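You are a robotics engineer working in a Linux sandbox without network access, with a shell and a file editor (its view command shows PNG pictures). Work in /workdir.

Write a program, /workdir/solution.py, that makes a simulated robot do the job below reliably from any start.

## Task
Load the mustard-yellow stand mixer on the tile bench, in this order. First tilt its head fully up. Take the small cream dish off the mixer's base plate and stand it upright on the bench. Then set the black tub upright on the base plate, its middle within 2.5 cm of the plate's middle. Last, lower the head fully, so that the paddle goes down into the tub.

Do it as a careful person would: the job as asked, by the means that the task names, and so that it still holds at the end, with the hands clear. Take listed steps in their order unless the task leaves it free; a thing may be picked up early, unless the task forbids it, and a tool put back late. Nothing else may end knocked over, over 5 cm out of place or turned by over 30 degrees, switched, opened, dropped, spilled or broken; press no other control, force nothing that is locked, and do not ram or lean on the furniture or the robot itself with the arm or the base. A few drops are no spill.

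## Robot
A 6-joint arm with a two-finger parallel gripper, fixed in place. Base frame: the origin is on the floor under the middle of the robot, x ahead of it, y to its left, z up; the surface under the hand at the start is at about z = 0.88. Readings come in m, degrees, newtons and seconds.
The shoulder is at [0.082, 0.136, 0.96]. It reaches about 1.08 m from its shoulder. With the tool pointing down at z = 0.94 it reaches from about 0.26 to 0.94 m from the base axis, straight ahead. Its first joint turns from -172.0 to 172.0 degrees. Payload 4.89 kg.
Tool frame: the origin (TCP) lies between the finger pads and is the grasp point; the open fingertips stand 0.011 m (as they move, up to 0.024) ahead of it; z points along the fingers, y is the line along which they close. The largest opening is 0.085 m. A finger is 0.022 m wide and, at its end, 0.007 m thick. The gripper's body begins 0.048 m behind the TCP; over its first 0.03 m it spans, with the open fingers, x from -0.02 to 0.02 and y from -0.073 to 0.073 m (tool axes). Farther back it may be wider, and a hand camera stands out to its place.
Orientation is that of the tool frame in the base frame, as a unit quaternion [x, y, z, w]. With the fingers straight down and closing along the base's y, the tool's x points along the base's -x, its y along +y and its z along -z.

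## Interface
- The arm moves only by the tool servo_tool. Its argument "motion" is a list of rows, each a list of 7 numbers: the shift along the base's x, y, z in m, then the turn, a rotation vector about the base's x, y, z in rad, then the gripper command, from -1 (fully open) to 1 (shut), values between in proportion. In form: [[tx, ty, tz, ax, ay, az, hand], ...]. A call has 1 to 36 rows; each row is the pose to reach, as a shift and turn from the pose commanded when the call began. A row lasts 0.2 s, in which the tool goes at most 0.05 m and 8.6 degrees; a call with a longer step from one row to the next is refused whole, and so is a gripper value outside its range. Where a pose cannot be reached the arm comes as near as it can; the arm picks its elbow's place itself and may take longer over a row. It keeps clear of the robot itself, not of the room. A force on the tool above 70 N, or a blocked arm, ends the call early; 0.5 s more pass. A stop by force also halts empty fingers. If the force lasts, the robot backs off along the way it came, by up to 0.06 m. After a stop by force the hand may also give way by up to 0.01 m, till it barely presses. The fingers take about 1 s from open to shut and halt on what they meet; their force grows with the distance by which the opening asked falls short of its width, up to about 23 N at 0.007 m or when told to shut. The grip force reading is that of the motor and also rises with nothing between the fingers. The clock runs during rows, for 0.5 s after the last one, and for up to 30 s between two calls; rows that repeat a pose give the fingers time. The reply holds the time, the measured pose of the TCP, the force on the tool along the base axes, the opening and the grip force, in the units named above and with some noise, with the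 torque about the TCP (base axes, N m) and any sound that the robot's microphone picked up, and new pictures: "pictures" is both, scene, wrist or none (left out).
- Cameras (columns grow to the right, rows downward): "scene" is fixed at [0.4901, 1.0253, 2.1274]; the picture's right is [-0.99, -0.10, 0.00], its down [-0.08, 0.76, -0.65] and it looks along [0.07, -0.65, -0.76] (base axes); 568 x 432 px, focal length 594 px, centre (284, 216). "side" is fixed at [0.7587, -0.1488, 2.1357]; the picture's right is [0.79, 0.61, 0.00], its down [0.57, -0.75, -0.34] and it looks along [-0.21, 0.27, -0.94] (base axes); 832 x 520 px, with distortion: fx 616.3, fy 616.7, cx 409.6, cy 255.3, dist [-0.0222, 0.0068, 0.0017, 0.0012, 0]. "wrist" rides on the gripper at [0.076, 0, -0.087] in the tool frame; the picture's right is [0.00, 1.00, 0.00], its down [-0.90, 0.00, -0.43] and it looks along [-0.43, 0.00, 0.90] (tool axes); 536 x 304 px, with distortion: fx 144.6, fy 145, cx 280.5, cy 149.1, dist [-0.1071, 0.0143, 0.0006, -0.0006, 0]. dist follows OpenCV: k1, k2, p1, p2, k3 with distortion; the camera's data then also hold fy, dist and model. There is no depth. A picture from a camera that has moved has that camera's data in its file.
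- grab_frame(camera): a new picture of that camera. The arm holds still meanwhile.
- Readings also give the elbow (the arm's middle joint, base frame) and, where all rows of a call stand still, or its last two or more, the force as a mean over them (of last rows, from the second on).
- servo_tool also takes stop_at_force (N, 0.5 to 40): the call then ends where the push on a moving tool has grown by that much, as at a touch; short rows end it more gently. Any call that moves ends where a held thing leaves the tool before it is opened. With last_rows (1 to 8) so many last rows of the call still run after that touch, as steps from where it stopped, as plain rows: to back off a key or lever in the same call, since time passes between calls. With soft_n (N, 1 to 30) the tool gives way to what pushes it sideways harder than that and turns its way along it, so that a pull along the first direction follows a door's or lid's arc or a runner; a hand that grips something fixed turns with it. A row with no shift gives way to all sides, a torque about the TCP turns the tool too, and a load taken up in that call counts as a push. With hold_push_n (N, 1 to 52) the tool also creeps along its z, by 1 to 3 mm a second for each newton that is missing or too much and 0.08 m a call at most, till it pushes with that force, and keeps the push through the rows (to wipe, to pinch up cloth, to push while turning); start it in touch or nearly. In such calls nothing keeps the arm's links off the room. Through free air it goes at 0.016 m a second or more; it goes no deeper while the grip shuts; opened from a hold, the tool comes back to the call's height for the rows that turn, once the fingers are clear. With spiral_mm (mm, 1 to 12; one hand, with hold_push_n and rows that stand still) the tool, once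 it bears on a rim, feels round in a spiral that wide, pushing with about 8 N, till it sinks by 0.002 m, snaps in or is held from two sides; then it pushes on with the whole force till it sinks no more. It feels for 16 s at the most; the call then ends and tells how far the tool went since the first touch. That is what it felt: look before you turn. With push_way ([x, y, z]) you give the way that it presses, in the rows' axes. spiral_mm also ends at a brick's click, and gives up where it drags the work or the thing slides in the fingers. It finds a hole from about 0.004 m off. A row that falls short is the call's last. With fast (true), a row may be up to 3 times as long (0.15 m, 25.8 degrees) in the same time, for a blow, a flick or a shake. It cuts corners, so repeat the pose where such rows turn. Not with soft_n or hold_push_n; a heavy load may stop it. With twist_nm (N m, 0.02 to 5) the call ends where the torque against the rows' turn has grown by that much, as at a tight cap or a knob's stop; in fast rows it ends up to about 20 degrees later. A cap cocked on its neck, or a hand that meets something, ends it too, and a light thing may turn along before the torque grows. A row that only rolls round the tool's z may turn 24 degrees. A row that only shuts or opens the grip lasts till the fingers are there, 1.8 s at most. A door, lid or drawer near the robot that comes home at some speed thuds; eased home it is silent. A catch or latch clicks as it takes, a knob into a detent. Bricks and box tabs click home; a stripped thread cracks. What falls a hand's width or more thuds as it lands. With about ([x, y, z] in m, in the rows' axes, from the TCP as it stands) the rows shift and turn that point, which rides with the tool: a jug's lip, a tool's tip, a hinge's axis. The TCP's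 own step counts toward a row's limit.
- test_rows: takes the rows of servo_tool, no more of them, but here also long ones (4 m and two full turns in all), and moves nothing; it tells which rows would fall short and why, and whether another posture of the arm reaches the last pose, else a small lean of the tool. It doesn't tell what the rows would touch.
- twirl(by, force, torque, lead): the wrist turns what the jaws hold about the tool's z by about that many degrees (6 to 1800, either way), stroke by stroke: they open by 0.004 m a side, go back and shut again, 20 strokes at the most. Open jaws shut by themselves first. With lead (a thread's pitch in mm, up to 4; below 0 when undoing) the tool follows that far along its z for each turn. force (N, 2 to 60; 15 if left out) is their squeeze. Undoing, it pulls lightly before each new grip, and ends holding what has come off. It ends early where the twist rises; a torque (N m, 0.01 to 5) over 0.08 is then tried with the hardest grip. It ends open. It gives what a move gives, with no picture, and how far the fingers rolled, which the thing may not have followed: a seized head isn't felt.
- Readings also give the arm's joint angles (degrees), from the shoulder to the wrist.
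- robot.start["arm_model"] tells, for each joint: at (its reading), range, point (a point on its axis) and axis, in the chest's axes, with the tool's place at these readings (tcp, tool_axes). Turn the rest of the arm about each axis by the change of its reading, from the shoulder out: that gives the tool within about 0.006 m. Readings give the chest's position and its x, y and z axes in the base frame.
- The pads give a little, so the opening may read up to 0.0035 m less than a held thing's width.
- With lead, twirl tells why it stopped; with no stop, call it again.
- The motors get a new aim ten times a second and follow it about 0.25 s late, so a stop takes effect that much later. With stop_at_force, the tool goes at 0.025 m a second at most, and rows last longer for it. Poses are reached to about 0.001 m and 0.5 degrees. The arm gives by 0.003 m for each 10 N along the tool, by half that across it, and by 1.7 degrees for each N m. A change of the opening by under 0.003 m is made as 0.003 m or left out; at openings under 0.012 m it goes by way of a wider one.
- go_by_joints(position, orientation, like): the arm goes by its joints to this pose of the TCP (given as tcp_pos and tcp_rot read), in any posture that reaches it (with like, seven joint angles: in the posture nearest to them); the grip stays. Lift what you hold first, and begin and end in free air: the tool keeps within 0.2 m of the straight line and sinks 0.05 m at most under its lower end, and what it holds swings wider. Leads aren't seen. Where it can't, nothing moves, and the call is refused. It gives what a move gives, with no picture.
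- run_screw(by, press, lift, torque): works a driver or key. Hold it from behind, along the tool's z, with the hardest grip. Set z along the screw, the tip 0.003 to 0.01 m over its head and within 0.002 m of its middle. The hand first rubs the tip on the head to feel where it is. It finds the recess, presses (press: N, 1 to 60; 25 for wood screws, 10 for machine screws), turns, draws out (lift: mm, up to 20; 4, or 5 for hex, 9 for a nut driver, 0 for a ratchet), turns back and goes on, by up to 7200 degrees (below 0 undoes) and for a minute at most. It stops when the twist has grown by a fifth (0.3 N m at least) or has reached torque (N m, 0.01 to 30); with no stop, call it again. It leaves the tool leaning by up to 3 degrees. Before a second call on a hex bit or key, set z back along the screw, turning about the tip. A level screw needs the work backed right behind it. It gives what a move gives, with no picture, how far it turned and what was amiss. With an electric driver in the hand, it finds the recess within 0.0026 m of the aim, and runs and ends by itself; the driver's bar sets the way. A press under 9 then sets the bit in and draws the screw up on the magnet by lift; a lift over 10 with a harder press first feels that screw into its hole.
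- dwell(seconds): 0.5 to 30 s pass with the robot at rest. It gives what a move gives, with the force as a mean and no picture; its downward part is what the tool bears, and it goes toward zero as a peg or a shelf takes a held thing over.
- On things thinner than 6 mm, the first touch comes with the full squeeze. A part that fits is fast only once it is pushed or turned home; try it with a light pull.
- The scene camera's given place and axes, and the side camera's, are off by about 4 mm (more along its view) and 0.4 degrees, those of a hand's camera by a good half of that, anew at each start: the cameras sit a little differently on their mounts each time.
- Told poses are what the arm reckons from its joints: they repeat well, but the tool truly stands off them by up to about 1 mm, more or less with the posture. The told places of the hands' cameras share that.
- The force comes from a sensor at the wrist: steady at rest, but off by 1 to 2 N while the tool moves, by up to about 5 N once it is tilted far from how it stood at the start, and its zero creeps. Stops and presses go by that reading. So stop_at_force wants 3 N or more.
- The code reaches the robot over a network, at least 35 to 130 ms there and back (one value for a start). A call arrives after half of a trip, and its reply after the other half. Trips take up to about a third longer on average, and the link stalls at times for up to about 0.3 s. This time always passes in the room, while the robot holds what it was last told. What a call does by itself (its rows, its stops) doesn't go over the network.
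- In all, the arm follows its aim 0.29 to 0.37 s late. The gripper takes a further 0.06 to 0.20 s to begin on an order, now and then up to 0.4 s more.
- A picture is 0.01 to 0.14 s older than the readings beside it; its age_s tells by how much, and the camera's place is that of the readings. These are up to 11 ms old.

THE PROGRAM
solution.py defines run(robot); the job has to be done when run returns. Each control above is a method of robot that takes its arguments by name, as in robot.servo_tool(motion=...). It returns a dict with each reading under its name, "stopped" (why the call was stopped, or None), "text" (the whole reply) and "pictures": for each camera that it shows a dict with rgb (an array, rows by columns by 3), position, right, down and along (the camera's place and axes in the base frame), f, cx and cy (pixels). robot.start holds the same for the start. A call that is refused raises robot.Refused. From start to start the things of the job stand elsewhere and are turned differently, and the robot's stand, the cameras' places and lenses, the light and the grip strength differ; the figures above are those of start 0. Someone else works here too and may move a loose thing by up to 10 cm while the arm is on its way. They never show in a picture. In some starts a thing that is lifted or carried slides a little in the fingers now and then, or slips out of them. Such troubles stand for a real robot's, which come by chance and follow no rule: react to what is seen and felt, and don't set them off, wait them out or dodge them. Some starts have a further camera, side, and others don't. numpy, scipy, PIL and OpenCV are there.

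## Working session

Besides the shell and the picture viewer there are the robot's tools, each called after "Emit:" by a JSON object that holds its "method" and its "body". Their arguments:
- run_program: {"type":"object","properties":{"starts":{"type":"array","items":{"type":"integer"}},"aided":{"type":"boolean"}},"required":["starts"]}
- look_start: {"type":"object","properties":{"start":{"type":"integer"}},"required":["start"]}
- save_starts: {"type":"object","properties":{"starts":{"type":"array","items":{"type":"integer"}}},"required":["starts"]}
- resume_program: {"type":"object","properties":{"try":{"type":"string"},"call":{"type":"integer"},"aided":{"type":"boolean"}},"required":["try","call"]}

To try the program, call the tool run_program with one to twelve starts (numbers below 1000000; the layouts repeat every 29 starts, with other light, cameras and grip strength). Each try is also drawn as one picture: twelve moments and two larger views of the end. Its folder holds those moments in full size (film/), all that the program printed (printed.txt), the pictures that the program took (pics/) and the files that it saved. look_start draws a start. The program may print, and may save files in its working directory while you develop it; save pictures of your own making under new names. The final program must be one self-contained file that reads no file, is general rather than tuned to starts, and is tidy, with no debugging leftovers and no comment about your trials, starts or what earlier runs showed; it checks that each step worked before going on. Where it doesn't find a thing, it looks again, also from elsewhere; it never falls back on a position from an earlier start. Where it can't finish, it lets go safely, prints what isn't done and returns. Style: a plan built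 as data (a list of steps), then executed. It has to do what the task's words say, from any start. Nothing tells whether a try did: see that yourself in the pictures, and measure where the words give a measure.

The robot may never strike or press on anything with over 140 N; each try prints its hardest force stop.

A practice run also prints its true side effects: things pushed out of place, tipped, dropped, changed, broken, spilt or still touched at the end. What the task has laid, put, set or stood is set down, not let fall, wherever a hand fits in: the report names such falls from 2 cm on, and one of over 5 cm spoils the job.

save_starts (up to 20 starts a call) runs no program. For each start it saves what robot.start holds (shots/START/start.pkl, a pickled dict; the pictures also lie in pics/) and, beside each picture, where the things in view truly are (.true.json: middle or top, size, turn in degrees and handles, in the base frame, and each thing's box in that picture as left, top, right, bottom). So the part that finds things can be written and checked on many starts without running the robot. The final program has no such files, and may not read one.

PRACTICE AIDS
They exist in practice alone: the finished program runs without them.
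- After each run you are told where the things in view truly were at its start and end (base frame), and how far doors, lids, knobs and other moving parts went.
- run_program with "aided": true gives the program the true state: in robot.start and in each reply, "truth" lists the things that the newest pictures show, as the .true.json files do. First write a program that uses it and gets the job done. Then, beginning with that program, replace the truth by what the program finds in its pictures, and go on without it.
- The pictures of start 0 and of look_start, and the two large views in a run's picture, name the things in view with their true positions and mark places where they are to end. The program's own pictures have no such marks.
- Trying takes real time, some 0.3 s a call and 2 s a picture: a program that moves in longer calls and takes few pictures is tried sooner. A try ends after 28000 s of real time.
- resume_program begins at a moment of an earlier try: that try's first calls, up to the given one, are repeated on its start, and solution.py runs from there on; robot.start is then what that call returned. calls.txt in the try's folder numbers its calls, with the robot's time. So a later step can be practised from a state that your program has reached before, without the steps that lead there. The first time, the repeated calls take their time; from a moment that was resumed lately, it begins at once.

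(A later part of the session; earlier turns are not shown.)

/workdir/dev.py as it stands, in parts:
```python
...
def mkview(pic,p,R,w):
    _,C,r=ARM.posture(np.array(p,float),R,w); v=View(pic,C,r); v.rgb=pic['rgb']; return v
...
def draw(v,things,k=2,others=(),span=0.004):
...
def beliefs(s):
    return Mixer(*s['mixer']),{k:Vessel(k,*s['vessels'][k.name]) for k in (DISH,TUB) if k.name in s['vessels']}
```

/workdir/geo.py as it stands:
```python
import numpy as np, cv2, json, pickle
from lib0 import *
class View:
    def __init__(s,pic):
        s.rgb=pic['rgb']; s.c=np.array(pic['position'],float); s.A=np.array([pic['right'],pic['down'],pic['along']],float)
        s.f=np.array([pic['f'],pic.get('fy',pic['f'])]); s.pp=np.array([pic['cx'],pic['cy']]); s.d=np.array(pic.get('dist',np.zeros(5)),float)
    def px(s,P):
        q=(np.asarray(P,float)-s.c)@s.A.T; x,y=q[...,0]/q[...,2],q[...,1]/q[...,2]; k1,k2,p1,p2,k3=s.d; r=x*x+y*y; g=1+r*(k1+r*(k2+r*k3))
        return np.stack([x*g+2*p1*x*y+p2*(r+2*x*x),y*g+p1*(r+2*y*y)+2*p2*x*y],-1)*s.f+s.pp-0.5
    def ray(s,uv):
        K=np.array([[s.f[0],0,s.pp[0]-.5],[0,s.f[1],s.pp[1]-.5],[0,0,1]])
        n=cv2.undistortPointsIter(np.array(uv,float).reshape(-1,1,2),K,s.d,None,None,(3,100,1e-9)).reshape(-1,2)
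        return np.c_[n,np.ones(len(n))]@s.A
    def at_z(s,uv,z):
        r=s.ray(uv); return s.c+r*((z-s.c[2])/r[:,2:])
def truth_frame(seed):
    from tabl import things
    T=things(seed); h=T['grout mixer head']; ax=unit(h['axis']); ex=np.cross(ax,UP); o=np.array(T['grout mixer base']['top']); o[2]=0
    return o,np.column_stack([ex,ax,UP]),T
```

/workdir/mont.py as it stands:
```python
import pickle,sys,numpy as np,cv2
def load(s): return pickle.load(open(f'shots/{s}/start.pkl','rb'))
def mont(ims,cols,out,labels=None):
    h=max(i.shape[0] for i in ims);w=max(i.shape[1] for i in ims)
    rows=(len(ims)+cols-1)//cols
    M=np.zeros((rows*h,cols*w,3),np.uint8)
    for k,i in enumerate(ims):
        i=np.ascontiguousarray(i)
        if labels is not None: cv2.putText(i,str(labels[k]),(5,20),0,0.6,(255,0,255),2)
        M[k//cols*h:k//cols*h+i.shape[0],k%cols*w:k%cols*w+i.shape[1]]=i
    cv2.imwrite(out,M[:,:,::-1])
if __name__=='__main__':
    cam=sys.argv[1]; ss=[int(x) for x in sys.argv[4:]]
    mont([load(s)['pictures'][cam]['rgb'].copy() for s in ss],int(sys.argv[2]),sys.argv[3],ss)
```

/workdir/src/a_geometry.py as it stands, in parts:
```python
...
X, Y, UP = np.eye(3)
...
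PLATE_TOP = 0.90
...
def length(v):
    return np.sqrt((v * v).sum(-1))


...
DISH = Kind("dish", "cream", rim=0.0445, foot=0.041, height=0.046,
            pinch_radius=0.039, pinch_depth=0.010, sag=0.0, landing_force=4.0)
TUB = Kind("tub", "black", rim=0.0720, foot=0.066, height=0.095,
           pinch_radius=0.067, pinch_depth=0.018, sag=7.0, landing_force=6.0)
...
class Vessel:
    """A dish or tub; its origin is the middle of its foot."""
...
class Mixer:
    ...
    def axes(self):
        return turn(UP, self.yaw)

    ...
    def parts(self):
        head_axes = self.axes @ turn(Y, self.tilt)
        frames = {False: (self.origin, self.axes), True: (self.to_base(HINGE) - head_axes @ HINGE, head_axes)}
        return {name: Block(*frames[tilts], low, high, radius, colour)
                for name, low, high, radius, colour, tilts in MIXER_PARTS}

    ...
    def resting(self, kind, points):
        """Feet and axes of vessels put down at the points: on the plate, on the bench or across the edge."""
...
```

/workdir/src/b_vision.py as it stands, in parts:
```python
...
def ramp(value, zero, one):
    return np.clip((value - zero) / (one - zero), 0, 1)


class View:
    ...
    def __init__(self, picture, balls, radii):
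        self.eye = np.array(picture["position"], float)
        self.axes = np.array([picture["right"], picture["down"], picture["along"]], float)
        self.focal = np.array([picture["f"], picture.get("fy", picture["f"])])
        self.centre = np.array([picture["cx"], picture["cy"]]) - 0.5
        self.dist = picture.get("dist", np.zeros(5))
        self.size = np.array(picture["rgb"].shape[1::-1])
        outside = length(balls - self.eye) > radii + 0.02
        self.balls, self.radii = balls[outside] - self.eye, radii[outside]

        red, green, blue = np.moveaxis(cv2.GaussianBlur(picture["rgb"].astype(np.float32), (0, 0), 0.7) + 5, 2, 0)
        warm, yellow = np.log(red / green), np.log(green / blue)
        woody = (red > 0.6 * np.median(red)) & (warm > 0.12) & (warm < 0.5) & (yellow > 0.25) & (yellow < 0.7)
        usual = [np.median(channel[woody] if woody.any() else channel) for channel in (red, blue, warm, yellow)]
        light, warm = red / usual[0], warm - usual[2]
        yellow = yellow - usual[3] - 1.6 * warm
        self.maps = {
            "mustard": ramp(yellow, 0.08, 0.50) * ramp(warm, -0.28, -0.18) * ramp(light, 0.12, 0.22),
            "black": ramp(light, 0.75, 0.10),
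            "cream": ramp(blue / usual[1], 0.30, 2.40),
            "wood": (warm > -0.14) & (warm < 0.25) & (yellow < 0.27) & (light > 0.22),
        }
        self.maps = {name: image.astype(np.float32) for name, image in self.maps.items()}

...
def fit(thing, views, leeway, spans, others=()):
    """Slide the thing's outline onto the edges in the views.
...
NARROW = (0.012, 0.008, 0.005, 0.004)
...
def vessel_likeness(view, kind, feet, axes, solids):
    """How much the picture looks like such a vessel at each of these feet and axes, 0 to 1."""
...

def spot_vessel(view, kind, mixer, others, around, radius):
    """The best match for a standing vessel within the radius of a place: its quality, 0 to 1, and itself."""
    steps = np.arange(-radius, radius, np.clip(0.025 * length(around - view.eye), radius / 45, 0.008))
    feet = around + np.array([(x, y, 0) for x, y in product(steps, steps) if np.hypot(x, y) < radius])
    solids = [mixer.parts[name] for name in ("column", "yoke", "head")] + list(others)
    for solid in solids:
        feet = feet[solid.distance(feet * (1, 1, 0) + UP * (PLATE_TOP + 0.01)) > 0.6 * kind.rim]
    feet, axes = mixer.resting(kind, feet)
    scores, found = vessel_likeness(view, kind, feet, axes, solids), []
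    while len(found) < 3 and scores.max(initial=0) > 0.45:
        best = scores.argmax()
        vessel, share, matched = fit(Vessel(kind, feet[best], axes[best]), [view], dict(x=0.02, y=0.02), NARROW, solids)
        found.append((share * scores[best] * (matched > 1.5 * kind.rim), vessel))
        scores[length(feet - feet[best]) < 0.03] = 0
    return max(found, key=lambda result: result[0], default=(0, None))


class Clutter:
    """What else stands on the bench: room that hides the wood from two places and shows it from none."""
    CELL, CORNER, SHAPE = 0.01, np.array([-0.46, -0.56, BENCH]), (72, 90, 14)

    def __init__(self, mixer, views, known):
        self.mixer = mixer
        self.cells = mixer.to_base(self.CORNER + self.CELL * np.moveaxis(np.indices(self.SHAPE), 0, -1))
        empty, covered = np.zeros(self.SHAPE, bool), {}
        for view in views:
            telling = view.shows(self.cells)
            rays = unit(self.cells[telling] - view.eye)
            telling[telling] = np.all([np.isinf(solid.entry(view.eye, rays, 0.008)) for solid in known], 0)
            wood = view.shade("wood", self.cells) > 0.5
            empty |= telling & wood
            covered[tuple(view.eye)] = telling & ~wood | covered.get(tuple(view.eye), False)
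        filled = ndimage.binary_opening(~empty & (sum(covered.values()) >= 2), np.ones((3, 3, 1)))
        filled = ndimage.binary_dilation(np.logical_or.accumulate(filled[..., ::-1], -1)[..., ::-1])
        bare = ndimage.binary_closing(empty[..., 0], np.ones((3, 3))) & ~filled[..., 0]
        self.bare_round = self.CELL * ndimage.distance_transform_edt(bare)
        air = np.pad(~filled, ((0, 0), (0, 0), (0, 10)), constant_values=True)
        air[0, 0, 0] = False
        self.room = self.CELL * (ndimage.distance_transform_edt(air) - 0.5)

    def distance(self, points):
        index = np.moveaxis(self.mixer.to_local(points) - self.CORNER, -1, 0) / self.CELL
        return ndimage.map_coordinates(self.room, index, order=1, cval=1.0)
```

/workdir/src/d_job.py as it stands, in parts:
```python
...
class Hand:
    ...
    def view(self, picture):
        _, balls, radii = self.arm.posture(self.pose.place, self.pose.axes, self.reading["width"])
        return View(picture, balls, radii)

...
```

```bash
cd /workdir && cp src/b_vision.py /tmp/b0.py
for v in 'ramp(np.log(light), -0.1, -2.0)' 'ramp(np.log(light), -0.2, -1.7)' 'ramp(np.sqrt(light), 0.85, 0.35)' 'ramp(light, 0.6, 0.10)' 'ramp(np.log(light), -0.4, -2.0)'; do
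cp /tmp/b0.py src/b_vision.py; python3 - "$v" <<'EOF'
import sys
s=open('src/b_vision.py').read().replace('ramp(light, 0.75, 0.10)',sys.argv[1]); open('src/b_vision.py','w').write(s)
EOF
echo "== $v"; OMP_NUM_THREADS=1 python3 t8.py | grep -v "^dish" | head -12; done; cp /tmp/b0.py src/b_vision.py
```

```text
== ramp(np.log(light), -0.1, -2.0)
tub 79 q pct [0.36 0.44 0.58 0.66] err [ 2.8  7.1 10.4] fp [0.  0.1 0.2]
    006_start0 15 0.68 [ 9.1 -5.1 -0.5] fp 0.11 tilt 0 z 1.197
    007_start12 15 0.47 [ 5.1 -0.9 -0.5] fp 0.13 tilt 0 z 1.197
    007_start18 36 0.52 [ 4.  -6.3  9.1] fp 0 tilt 9 z 0.956
    007_start18 42 0.47 [ 2.7 -0.6 -0.5] fp 0 tilt 0 z 1.197
    007_start4 23 0.43 [ 6.6 -5.4 -0.5] fp 0 tilt 0 z 1.197
    007_start8 14 0.47 [-1.7  3.2 -0.5] fp 0 tilt 0 z 1.441
    007_start8 15 0.42 [ 2.6  3.7 -0.5] fp 0 tilt 0 z 1.197
    008_start16 17 0.36 [-0.3  3.5 -0.5] fp 0 tilt 0 z 1.044
    008_start18 15 0.66 [ 4.8 -5.8  9.1] fp 0 tilt 9 z 0.957
    008_start18 16 0.72 [ 2.1 -4.3  9. ] fp 0 tilt 9 z 1.041
    008_start18 18 0.61 [ 4.4 -5.8  9.1] fp 0 tilt 9 z 0.957
== ramp(np.log(light), -0.2, -1.7)
tub 79 q pct [0.35 0.48 0.58 0.65] err [2.9 7.1 9.7] fp [0.   0.11 0.33]
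    006_start0 15 0.68 [ 8.1 -5.2 -0.5] fp 0 tilt 0 z 1.197
    007_start18 36 0.48 [ 4.1 -6.5  9.1] fp 0.14 tilt 9 z 0.956
    007_start4 23 0.5 [ 5.6 -5.4 -0.5] fp 0 tilt 0 z 1.197
    007_start8 14 0.48 [-1.7  3.2 -0.5] fp 0 tilt 0 z 1.441
    007_start8 15 0.47 [ 1.8  3.6 -0.5] fp 0 tilt 0 z 1.197
    008_start16 17 0.35 [-0.5  3.8 -0.5] fp 0 tilt 0 z 1.044
    008_start18 15 0.62 [ 4.8 -6.1  9.1] fp 0 tilt 9 z 0.957
    008_start18 18 0.54 [ 4.6 -6.6  9.1] fp 0 tilt 9 z 0.957
    008_start18 21 0.6 [ 4.5 -6.1  9.1] fp 0 tilt 9 z 0.957
    008_start18 24 0.58 [ 4.6 -6.3  9.1] fp 0 tilt 9 z 0.957
    008_start26 19 0.61 [ 7.  -4.7 -0.5] fp 0.14 tilt 0 z 1.198
== ramp(np.sqrt(light), 0.85, 0.35)
tub 79 q pct [0.34 0.5  0.59 0.67] err [ 2.7  6.7 10. ] fp [0.  0.  0.2]
    006_start0 15 0.73 [ 8.6 -5.  -0.5] fp 0 tilt 0 z 1.197
    007_start18 36 0.52 [ 4.1 -6.1  9.1] fp 0 tilt 9 z 0.956
    007_start4 23 0.49 [ 6.1 -5.1 -0.5] fp 0 tilt 0 z 1.197
    007_start8 14 0.47 [-1.4  3.2 -0.5] fp 0 tilt 0 z 1.441
    008_start16 17 0.34 [ 0.2  3.5 -0.5] fp 0 tilt 0 z 1.044
    008_start18 15 0.63 [ 4.7 -5.7  9.1] fp 0 tilt 9 z 0.957
    008_start18 16 0.72 [ 2.2 -4.2  9. ] fp 0 tilt 9 z 1.041
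    008_start18 18 0.59 [ 4.1 -6.1  9.1] fp 0 tilt 9 z 0.957
    008_start18 21 0.62 [ 4.2 -6.   9.1] fp 0 tilt 9 z 0.957
    008_start26 19 0.67 [ 7.5 -4.4 -0.5] fp 0 tilt 0 z 1.198
    008_start43 16 0.5 [ 5.1 -1.1 -0.5] fp 0 tilt 0 z 1.045
== ramp(light, 0.6, 0.10)
tub 79 q pct [0.35 0.48 0.6  0.67] err [2.6 6.3 9.5] fp [0.   0.   0.18]
    006_start0 15 0.74 [ 8.  -5.1 -0.5] fp 0 tilt 0 z 1.197
    007_start18 36 0.52 [ 4.1 -6.   9.1] fp 0 tilt 9 z 0.956
    007_start4 23 0.52 [ 5.4 -4.8 -0.5] fp 0 tilt 0 z 1.197
    007_start8 14 0.44 [-1.4  2.8 -0.5] fp 0 tilt 0 z 1.441
    008_start16 17 0.35 [ 0.3  3.3 -0.5] fp 0 tilt 0 z 1.044
    008_start18 15 0.62 [ 4.7 -5.6  9.1] fp 0 tilt 9 z 0.957
    008_start18 18 0.56 [ 4.1 -6.1  9.1] fp 0 tilt 9 z 0.957
    008_start18 21 0.6 [ 4.2 -6.   9.1] fp 0 tilt 9 z 0.957
    008_start26 19 0.67 [ 7.  -4.5 -0.5] fp 0 tilt 0 z 1.198
    008_start43 16 0.41 [ 5.3 -1.9 -0.5] fp 0 tilt 0 z 1.045
    008_start43 18 0.48 [-2.5  1.3 -0.5] fp 0 tilt 0 z 0.977
== ramp(np.log(light), -0.4, -2.0)
tub 79 q pct [0.39 0.43 0.57 0.66] err [ 2.8  7.2 10.4] fp [0.   0.   0.17]
    006_start0 14 0.49 [ 4.2 -2.4 -0.5] fp 0 tilt 0 z 1.49
    006_start0 15 0.67 [ 9.1 -5.1 -0.5] fp 0 tilt 0 z 1.197
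    007_start12 15 0.43 [ 5.1 -0.9 -0.5] fp 0 tilt 0 z 1.197
    007_start18 36 0.52 [ 3.9 -6.4  9.1] fp 0 tilt 9 z 0.956
    007_start18 42 0.44 [ 2.7 -0.6 -0.5] fp 0 tilt 0 z 1.197
    007_start4 23 0.4 [ 6.6 -5.4 -0.5] fp 0 tilt 0 z 1.197
    007_start8 14 0.45 [-1.7  3.1 -0.5] fp 0 tilt 0 z 1.441
    007_start8 15 0.39 [ 2.6  3.7 -0.5] fp 0 tilt 0 z 1.197
    008_start18 15 0.66 [ 4.7 -5.8  9.1] fp 0 tilt 9 z 0.957
    008_start18 16 0.73 [ 2.2 -4.5  9. ] fp 0 tilt 9 z 1.041
    008_start18 18 0.6 [ 4.3 -5.7  9.1] fp 0 tilt 9 z 0.957
```

```bash
cd /workdir && cat > t9.py <<'EOF'
from dev import *
import sys
ims=[];lab=[]
for a in sys.argv[1:]:
    run,i,*k=a.split(':'); i=int(i); kind=DISH if k else TUB
    S=pickle.load(open(f'runs/{run}/shots.pkl','rb')); s=S[i]; v=mkview(s['pic'],s['p'],s['R'],s['w']); m,B=beliefs(s)
    others=[b for k,b in B.items() if k is not kind]
    q,f=spot_vessel(v,kind,m,others,B[kind].origin if kind in B else m.origin,0.13)
    solids=[m.parts[n] for n in('column','yoke','head')]+others
    v.rgb=(255*(v.rgb/255.)**0.6).astype(np.uint8)
    im=draw(v,[f] if f else [],2,solids); ims.append(im); lab.append(f'{a} {q:.2f}')
    if f: print(a,q,vessel_likeness(v,kind,f.origin[None],f.axes[None],solids),fit(f,[v],dict(x=.02,y=.02),NARROW,solids)[1:])
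mont(ims,2,'v/a.png',lab)
EOF
python3 t9.py 008_start16:17 008_start18:15 008_start60:16 006_start0:15
```

```text
008_start16:17 0.3485845936078168 [0.79804815] (np.float32(0.40952381), np.float32(0.21499999))
008_start18:15 0.6066017405100865 [0.93540613] (np.float32(0.62884784), np.float32(0.3144239))
008_start60:16 0.4335360345887883 [0.87702516] (np.float32(0.48873666), np.float32(0.25414306))
006_start0:15 0.7385558161162408 [0.96027107] (np.float32(0.7678812), np.float32(0.48376518))
```

View /workdir/v/a.png

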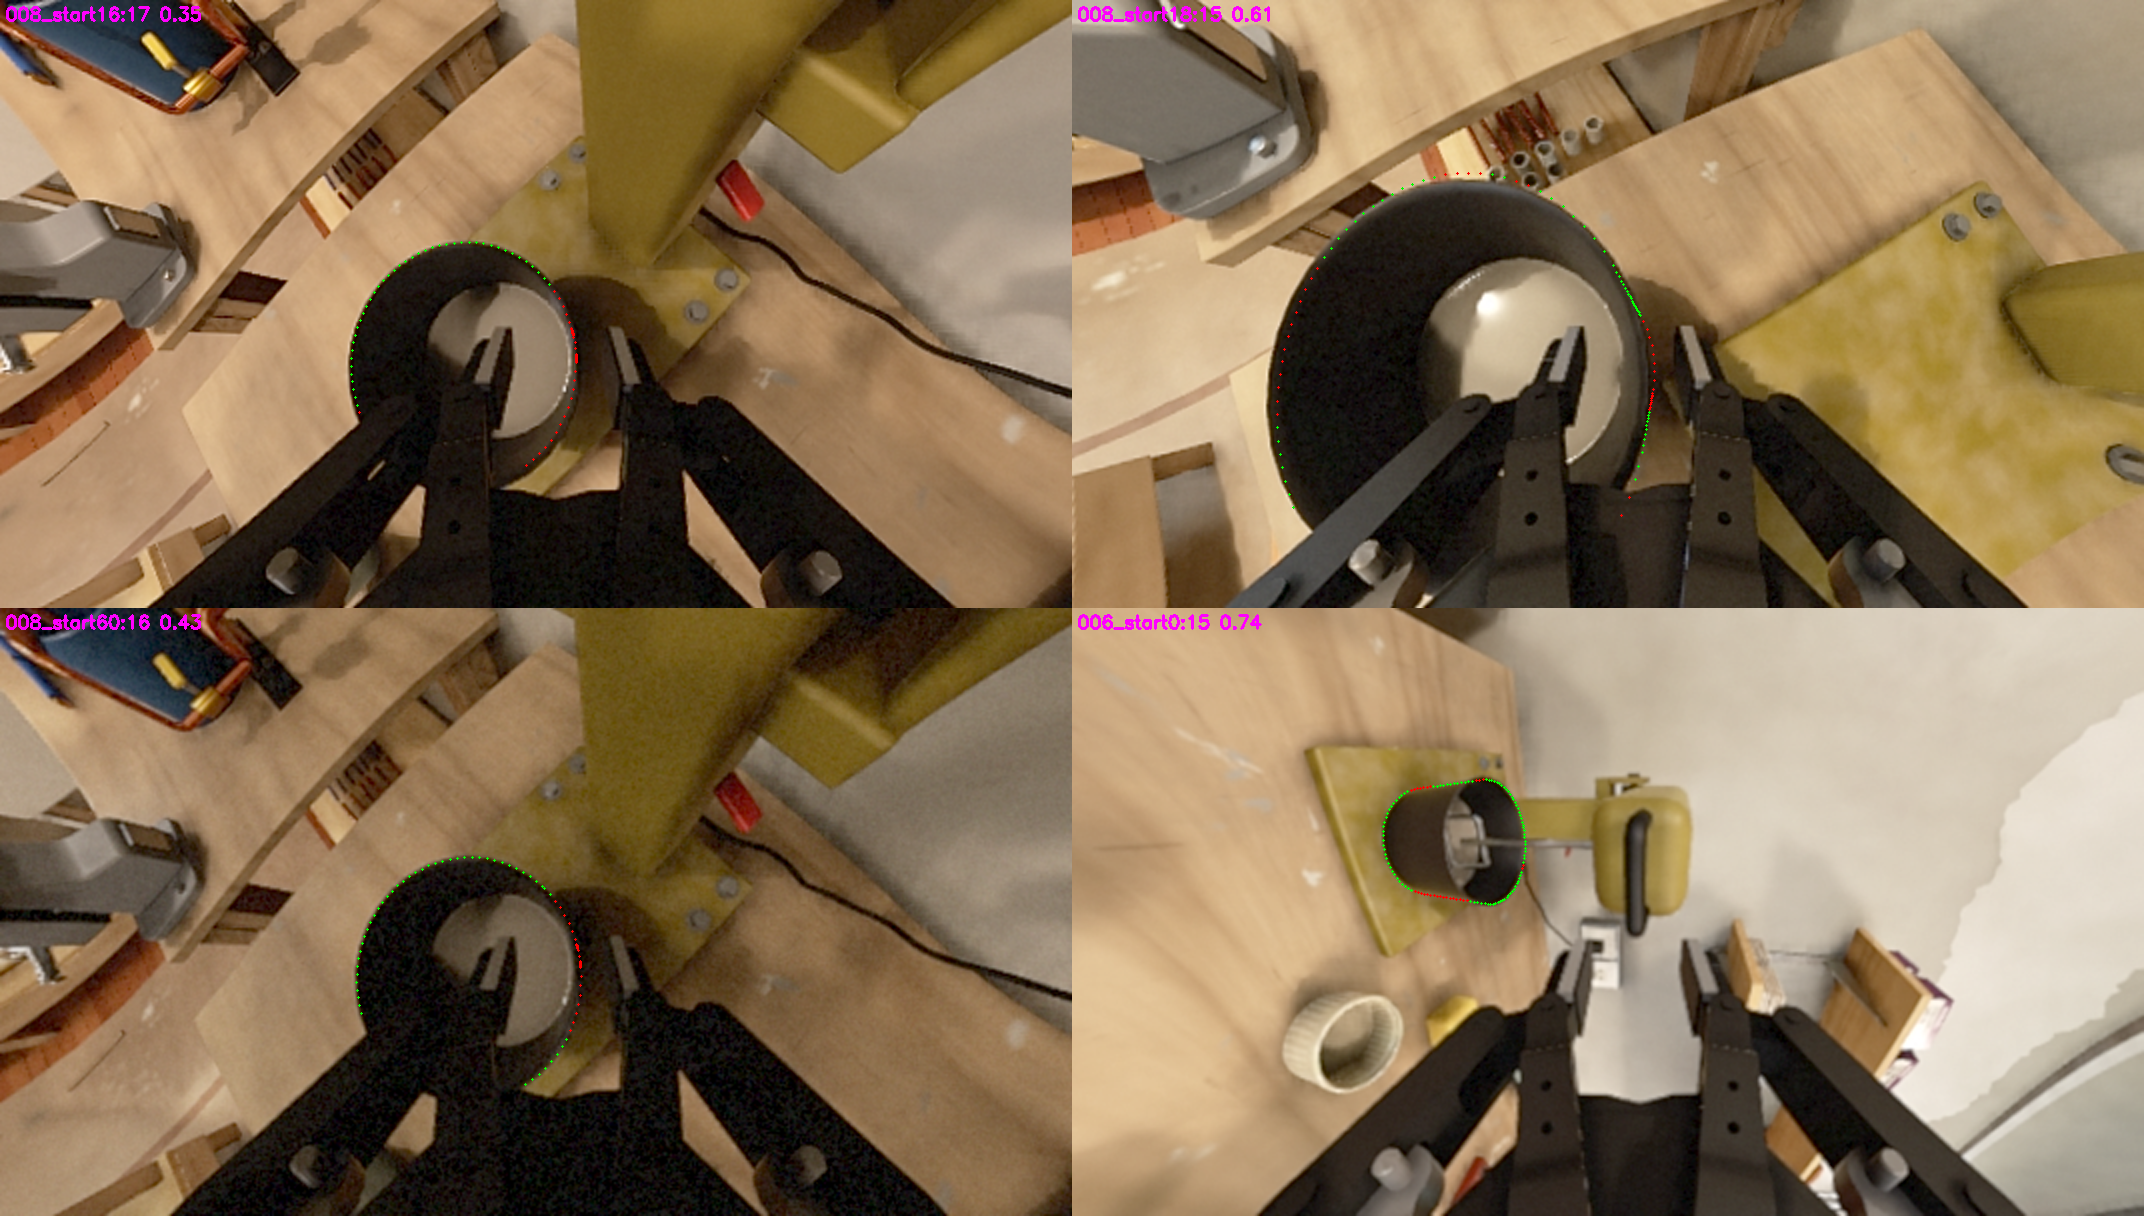

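```bash
cd /workdir && sed -n 120,152p runs/008_start18/log.txt | cut -c1-150; echo; sed -n 69,102p runs/008_start43/log.txt | cut -c1-150
```

```text
   t125.5 n2  p [-107.5, 128.8, 1022.0] err 0.5 F [0.5, -1.0, -2.2] w 0.04 0.1 q [-16, 32, 0, 80, 142, 72, 152] 
   look #23 wrist
  spot tub 0.13 0.77 ([-163.8, 161.5, 880.0], 0) ('ERR', [0.5, 0.5, -0.5], 0)
   t129.7 n17 5.0 p [-105.9, 127.9, 956.8] err 0.2 F [0.3, -1.0, -1.6] w 0.04 0.1 q [-16, 36, 0, 83, 150, 72, 152] 
   look #24 wrist
  spot tub 0.13 0.72 ([-165.1, 162.9, 880.0], 0) ('ERR', [-0.8, 1.9, -0.5], 0)
   t131.4 n1  p [-106.1, 127.9, 957.0] err 0.3 F [-0.6, -0.3, -1.6] w 0.0087 19.9 q [-16, 36, 0, 83, 149, 72, 152] 
   t133.7 n8  p [-107.4, 128.8, 996.7] err 0.8 F [0.4, -0.6, -7.2] w 0.0073 19.7 q [-18, 35, 0, 79, 140, 66, 154] 
   t145.2 n41 7.0 p [39.4, -47.4, 996.5] err 0.5 F [-0.1, 0.0, -6.9] w 0.0073 20.1 q [-33, 37, 0, 75, 139, 66, 153] 
   t147.3 n13 6.0 p [39.2, -47.8, 984.2] err 19.2 F [0.5, -0.3, -3.6] w 0.0059 19.8 q [-34, 38, 0, 76, 140, 66, 153] stopped in row 8: the force on th
   t148.8 n1  p [39.2, -47.8, 984.2] err 0.0 F [0.5, -0.7, -1.9] w 0.04 0.0 q [-34, 38, 0, 76, 140, 66, 153] 
   t150.1 n3  p [38.9, -48.0, 1049.2] err 0.4 F [0.4, -0.7, -2.4] w 0.04 0.2 q [-33, 35, 0, 71, 132, 66, 153] 
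   look #25 wrist
  mixer True [867.9, -190.6] -44.64 65.0 ('ERR', [-1.3, -1.3], np.float64(0.36), 0.0)
  spot tub 0.13 0.61 ([-0.7, 9.2, 900.0], 0) ('ERR', [0.3, 0.9, -0.5], 0)
  carry 45 34 -1 -> 45 [-8.0, -0.0, 900.0] 0.02 0 0.2s
  route [[46.7, -38.2, 1042.0]] 0.0s
   t151.6 n2  p [46.4, -37.8, 1042.3] err 0.6 F [0.3, -1.1, -2.0] w 0.04 0.1 q [-31, 36, 0, 71, 137, 73, 153] 
   look #26 wrist
  spot tub 0.13 0.59 ([-0.8, 9.8, 900.0], 0) ('ERR', [0.2, 1.4, -0.5], 0)
   t155.8 n17 5.0 p [46.4, -37.5, 977.2] err 0.3 F [0.7, -1.1, -1.6] w 0.04 0.0 q [-31, 39, 0, 75, 144, 73, 153] 
   look #27 wrist
  spot tub 0.13 0.71 ([-1.0, 9.8, 900.0], 0) ('ERR', [-0.0, 1.5, -0.5], 0)
   t157.5 n1  p [46.1, -37.8, 977.8] err 0.9 F [-1.2, -1.0, -0.4] w 0.0101 17.9 q [-31, 39, 0, 75, 144, 72, 153] 
   t159.2 n5  p [46.4, -37.1, 997.1] err 0.5 F [1.1, -0.7, -7.4] w 0.0073 19.7 q [-32, 39, 0, 73, 138, 68, 155] 
   t160.3 n2 7.0 p [39.4, -46.9, 997.2] err 0.5 F [0.5, -1.0, -6.7] w 0.0073 19.8 q [-33, 37, 0, 75, 139, 67, 154] 
   t163.1 n13 6.0 p [38.9, -47.2, 977.3] err 12.3 F [0.6, -0.8, -4.9] w 0.0073 19.9 q [-33, 38, 0, 76, 141, 67, 154] stopped in row 11: the force on t
   t164.5 n1  p [39.2, -47.2, 977.5] err 0.3 F [0.8, -0.9, -2.0] w 0.04 0.0 q [-33, 38, 0, 76, 141, 67, 154] 
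   t165.8 n3  p [39.2, -47.4, 1042.7] err 0.3 F [0.7, -1.0, -2.8] w 0.04 0.0 q [-33, 35, 0, 72, 133, 67, 154] 
   look #28 wrist
  mixer True [867.8, -190.8] -44.66 65.0 ('ERR', [-1.2, -1.4], np.float64(0.34), 0.0)
  spot tub 0.13 0.4 ([-6.8, 3.2, 900.0], 0) ('ERR', [0.6, 1.1, -0.5], 0)
  grip HandleGrip(low_pitch=10, high_pitch=15, yaw=10) 0.1s

  carry 75 34 -1 -> 45 [-8.0, 0.0, 900.0] 0.02 0 0.2s
  route [[-200.0, 0.0, 1080.0], [-161.9, 66.8, 1022.0]] 0.1s
   t94.7 n10  p [-162.5, 67.2, 1022.0] err 0.7 F [1.9, -0.1, -0.5] w 0.04 0.1 q [28, 13, 0, 107, 145, 66, 138] 
   look #14 wrist
  spot tub 0.13 0.63 ([-227.0, 83.9, 880.0], 0) ('ERR', [3.8, 2.8, -0.5], 0)
   t99.0 n17 5.0 p [-162.5, 66.9, 956.9] err 0.4 F [1.9, -0.2, -0.5] w 0.04 0.2 q [28, 18, 0, 112, 155, 66, 138] 
   look #15 wrist
  spot tub 0.13 0.58 ([-231.3, 84.7, 880.0], 0) ('ERR', [-0.5, 3.7, -0.5], 0)
   t100.9 n1  p [-162.6, 66.7, 957.5] err 0.6 F [2.1, 0.4, 0.6] w 0.0085 34.1 q [28, 18, 0, 111, 154, 65, 139] 
   t102.7 n5  p [-166.9, 67.3, 977.2] err 0.3 F [2.4, 0.3, -4.9] w 0.0065 34.9 q [27, 16, 0, 109, 146, 61, 139] 
   t114.0 n30 7.0 p [38.8, -47.3, 996.7] err 0.6 F [2.3, -0.3, -5.4] w 0.0065 34.6 q [14, 24, 0, 96, 148, 68, 156] 
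   t116.6 n13 6.0 p [39.5, -47.5, 978.6] err 13.6 F [2.0, -0.6, -4.8] w 0.0065 34.9 q [13, 26, 0, 96, 149, 68, 156] stopped in row 10: the force on th
   t118.2 n1  p [39.3, -47.7, 979.4] err 0.8 F [2.2, -0.1, -1.1] w 0.04 0.0 q [13, 26, 0, 97, 150, 67, 156] 
   t119.5 n3  p [39.2, -47.5, 1044.7] err 0.4 F [2.3, -0.7, -0.8] w 0.04 0.0 q [13, 22, 0, 93, 142, 67, 156] 
   look #16 wrist
  mixer True [654.0, 427.2] 0.16 65.0 ('ERR', [4.0, -2.8], np.float64(0.16), 0.0)
  spot tub 0.13 0.54 ([-0.2, 6.6, 900.0], 0) ('ERR', [4.8, -0.2, -0.5], 0)
  carry 60 45 -1 -> 60 [-8.0, -0.0, 900.0] 0.02 0 0.2s
  route [[57.8, -26.9, 1042.0]] 0.0s
   t121.5 n4  p [57.4, -26.5, 1042.5] err 0.7 F [2.7, -0.8, -1.1] w 0.04 0.1 q [12, 25, 0, 94, 153, 58, 142] 
   look #17 wrist
  spot tub 0.13 0.55 ([-2.5, 8.7, 900.0], 0) ('ERR', [2.5, 1.9, -0.5], 0)
   t125.9 n17 5.0 p [54.7, -24.5, 977.3] err 0.9 F [2.9, -0.7, -1.3] w 0.04 0.1 q [12, 29, 0, 98, 162, 58, 142] 
   look #18 wrist
  spot tub 0.13 0.48 ([-7.7, 8.3, 900.0], 0) ('ERR', [-2.7, 1.5, -0.5], 0)
   t127.7 n1  p [55.1, -24.6, 977.6] err 0.8 F [2.4, -0.2, 0.1] w 0.0115 33.6 q [12, 29, 0, 98, 161, 58, 142] 
   t129.4 n5  p [49.9, -25.4, 998.0] err 1.1 F [3.1, 0.0, -5.6] w 0.0088 35.3 q [11, 28, 0, 96, 154, 54, 143] 
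   t130.6 n2 7.0 p [49.9, -33.0, 997.4] err 0.7 F [2.5, -0.1, -5.2] w 0.0088 34.7 q [10, 27, 0, 97, 154, 53, 142] 
   t133.1 n13 6.0 p [50.3, -33.5, 980.4] err 15.4 F [1.7, -0.2, -2.7] w 0.0088 35.0 q [10, 29, 0, 97, 154, 53, 142] stopped in row 10: the force on th
   t134.5 n1  p [49.1, -33.3, 980.5] err 1.2 F [2.8, 0.1, -0.7] w 0.0403 0.1 q [10, 29, 0, 98, 156, 53, 142] 
   t135.8 n3  p [48.5, -33.0, 1045.7] err 0.7 F [2.6, 0.0, -1.3] w 0.0403 0.1 q [10, 24, 0, 94, 149, 53, 142] 
   look #19 wrist
  mixer False [654.0, 427.2] 0.16 65.0 ('ERR', [4.0, -2.8], np.float64(0.16), 0.0)
  spot tub 0.13 0.56 ([-3.4, -0.1, 900.0], 0) ('ERR', [5.6, 1.1, -0.5], 0)
```

```bash
cd /workdir && ls runs/008_start18 runs/008_start18/film; cat runs/008_start18/printed.txt | head -30; tail -5 runs/008_start18/calls.txt | cut -c1-200
```

```text
runs/008_start18:
calls.txt
film
film.png
log.txt
pics
printed.txt
shots.pkl
solution.py
start.pkl

runs/008_start18/film:
00_0s.png
01_20s.png
02_35s.png
03_50s.png
04_58s.png
05_84s.png
06_97s.png
07_120s.png
08_140s.png
09_165s.png
10_186s.png
11_209s.png
Trying to set the tub on the plate: the fingers are not astride the tub's rim
Trying to set the tub on the plate: the fingers are not astride the tub's rim
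Trying to set the tub on the plate: the fingers are not astride the tub's rim
The mixer is loaded.
117 204.4 s servo_tool
118 205.3 s servo_tool
119 207.0 s servo_tool
120 208.5 s servo_tool
121 208.5 s grab_frame
```

```bash
cd /workdir && cp -r src src_v1 && python3 - <<'EOF'
s=open('src/b_vision.py').read()
old=s[s.index("def spot_vessel("):s.index("class Clutter")]
new='''def spot_vessel(view, kind, mixer, others, around, radius):
    """The best match for a standing vessel within the radius of a place: its quality, 0 to 1, and itself."""
    steps = np.arange(-radius, radius, np.clip(0.025 * length(around - view.eye), radius / 45, 0.008))
    feet = around + np.array([(x, y, 0) for x, y in product(steps, steps) if np.hypot(x, y) < radius])
    solids = [mixer.parts[name] for name in ("column", "yoke", "head")] + list(others)
    for solid in solids:
        feet = feet[solid.distance(feet * (1, 1, 0) + UP * (PLATE_TOP + 0.01)) > 0.6 * kind.rim]
    feet, axes = mixer.resting(kind, feet)
    level = axes[:, 2, 2] > 0.999
    scores, found = vessel_likeness(view, kind, feet, axes, solids) * np.where(level, 1.0, 0.85), []
    while len(found) < 4 and scores.max(initial=0) > 0.4:
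        best = scores.argmax()
        vessel, share, matched = fit(Vessel(kind, feet[best], axes[best]), [view], dict(x=0.02, y=0.02), NARROW, solids)
        found.append((share * scores[best] * (matched > 1.5 * kind.rim), vessel))
        scores[(length(feet - feet[best]) < 0.03) & (level == level[best])] = 0
    return max(found, key=lambda result: result[0], default=(0, None))


'''
open('src/b_vision.py','w').write(s.replace(old,new))
EOF
OMP_NUM_THREADS=1 python3 t8.py; grep -l "spot.*, [1-9][0-9]*) ('ERR'" runs/00[678]*/log.txt; grep -h "ERR.*\], [1-9][0-9.]*)$" runs/00[678]*/log.txt | grep spot | head
```

```text
dish 49 q pct [0.56 0.6  0.7  0.76] err [1.8 3.7 6. ] fp [0.   0.11 0.23]
tub 79 q pct [0.35 0.49 0.59 0.69] err [2.4 5.4 9.5] fp [0.   0.14 0.32]
    006_start0 15 0.74 [ 8.2 -4.8 -0.5] fp 0.13 tilt 0 z 1.197
    007_start4 23 0.62 [ 5.3 -4.5 -0.5] fp 0.19 tilt 0 z 1.197
    007_start8 14 0.49 [-1.2  3.2 -0.5] fp 0 tilt 0 z 1.441
    008_start16 17 0.35 [ 0.1  3.9 -0.5] fp 0 tilt 0 z 1.044
    008_start18 28 0.4 [ 0.6  1.1 -0.5] fp 0 tilt 0 z 1.043
    008_start26 19 0.7 [ 7.1 -4.4 -0.5] fp 0.17 tilt 0 z 1.198
    008_start43 18 0.48 [-2.7  1.5 -0.5] fp 0.32 tilt 0 z 0.977
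    008_start60 16 0.43 [ 2.4 -1.  -0.5] fp 0 tilt 0 z 1.044
    008_start60 18 0.72 [ 6.8 -2.3 -0.5] fp 0.14 tilt 0 z 1.197
runs/007_start18/log.txt
runs/007_start20/log.txt
runs/008_start18/log.txt
runs/008_start26/log.txt
```

```bash
cd /workdir && grep -n "spot.*, [1-9][0-9]*) ('ERR'" runs/007_start20/log.txt runs/008_start26/log.txt | cut -c1-160; grep -h "spot" runs/008*/log.txt | awk '$3=="0.16"||$3=="0.45"{print $2,$3,$4}' | tr '\n' ';'
```

```text
runs/007_start20/log.txt:44:  spot tub 0.16 0.12 ([-103.1, 126.3, 897.2], 15) ('ERR', [12.8, -38.2, 15.2], 0)
runs/007_start20/log.txt:45:  spot tub 0.16 0.23 ([-91.8, 120.4, 897.5], 15) ('ERR', [28.9, -42.9, 15.4], 0)
runs/007_start20/log.txt:47:  spot tub 0.45 0.37 ([-113.6, 164.8, 890.8], 9) ('ERR', [6.2, -3.1, 9.7], 0)
runs/008_start26/log.txt:44:  spot tub 0.16 0.14 ([-168.9, 1.1, 890.6], 9) ('ERR', [40.0, -34.8, 9.5], 0)
tub 0.16 0;tub 0.16 0;tub 0.16 0;tub 0.45 0.52;tub 0.45 0.57;tub 0.45 0.53;dish 0.16 0.82;dish 0.16 0.78;dish 0.16 0.48;tub 0.16 0.73;tub 0.16 0.74;tub 0.16 0.7;dish 0.16 0;dish 0.16 0.63;dish 0.16 0.66;tub 0.16 0;tub 0.16 0;tub 0.16 0;tub 0.45 0.55;tub 0.45 0.45;tub 0.45 0.46;dish 0.16 0.71;dish 0.16 0.76;dish 0.16 0.48;tub 0.16 0;tub 0.16 0.14;tub 0.16 0;tub 0.45 0.93;tub 0.45 0.61;tub 0.45 0.53;dish 0.16 0.94;dish 0.16 0.68;dish 0.16 0.57;tub 0.16 0;tub 0.16 0;tub 0.16 0;tub 0.45 0.81;tub 0.45 0.52;tub 0.45 0.6;dish 0.16 0.72;dish 0.16 0.68;dish 0.16 0.46;tub 0.16 0;tub 0.16 0;tub 0.16 0;tub 0.45 0.61;tub 0.45 0.47;tub 0.45 0.47;dish 0.16 0.91;dish 0.16 0.69;dish 0.16 0.79;tub 0.16 0;tub 0.16 0;tub 0.16 0;tub 0.45 0.77;tub 0.45 0.41;tub 0.45 0.55;dish 0.16 0.77;dish 0.16 0.7;dish 0.16 0.57;
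```

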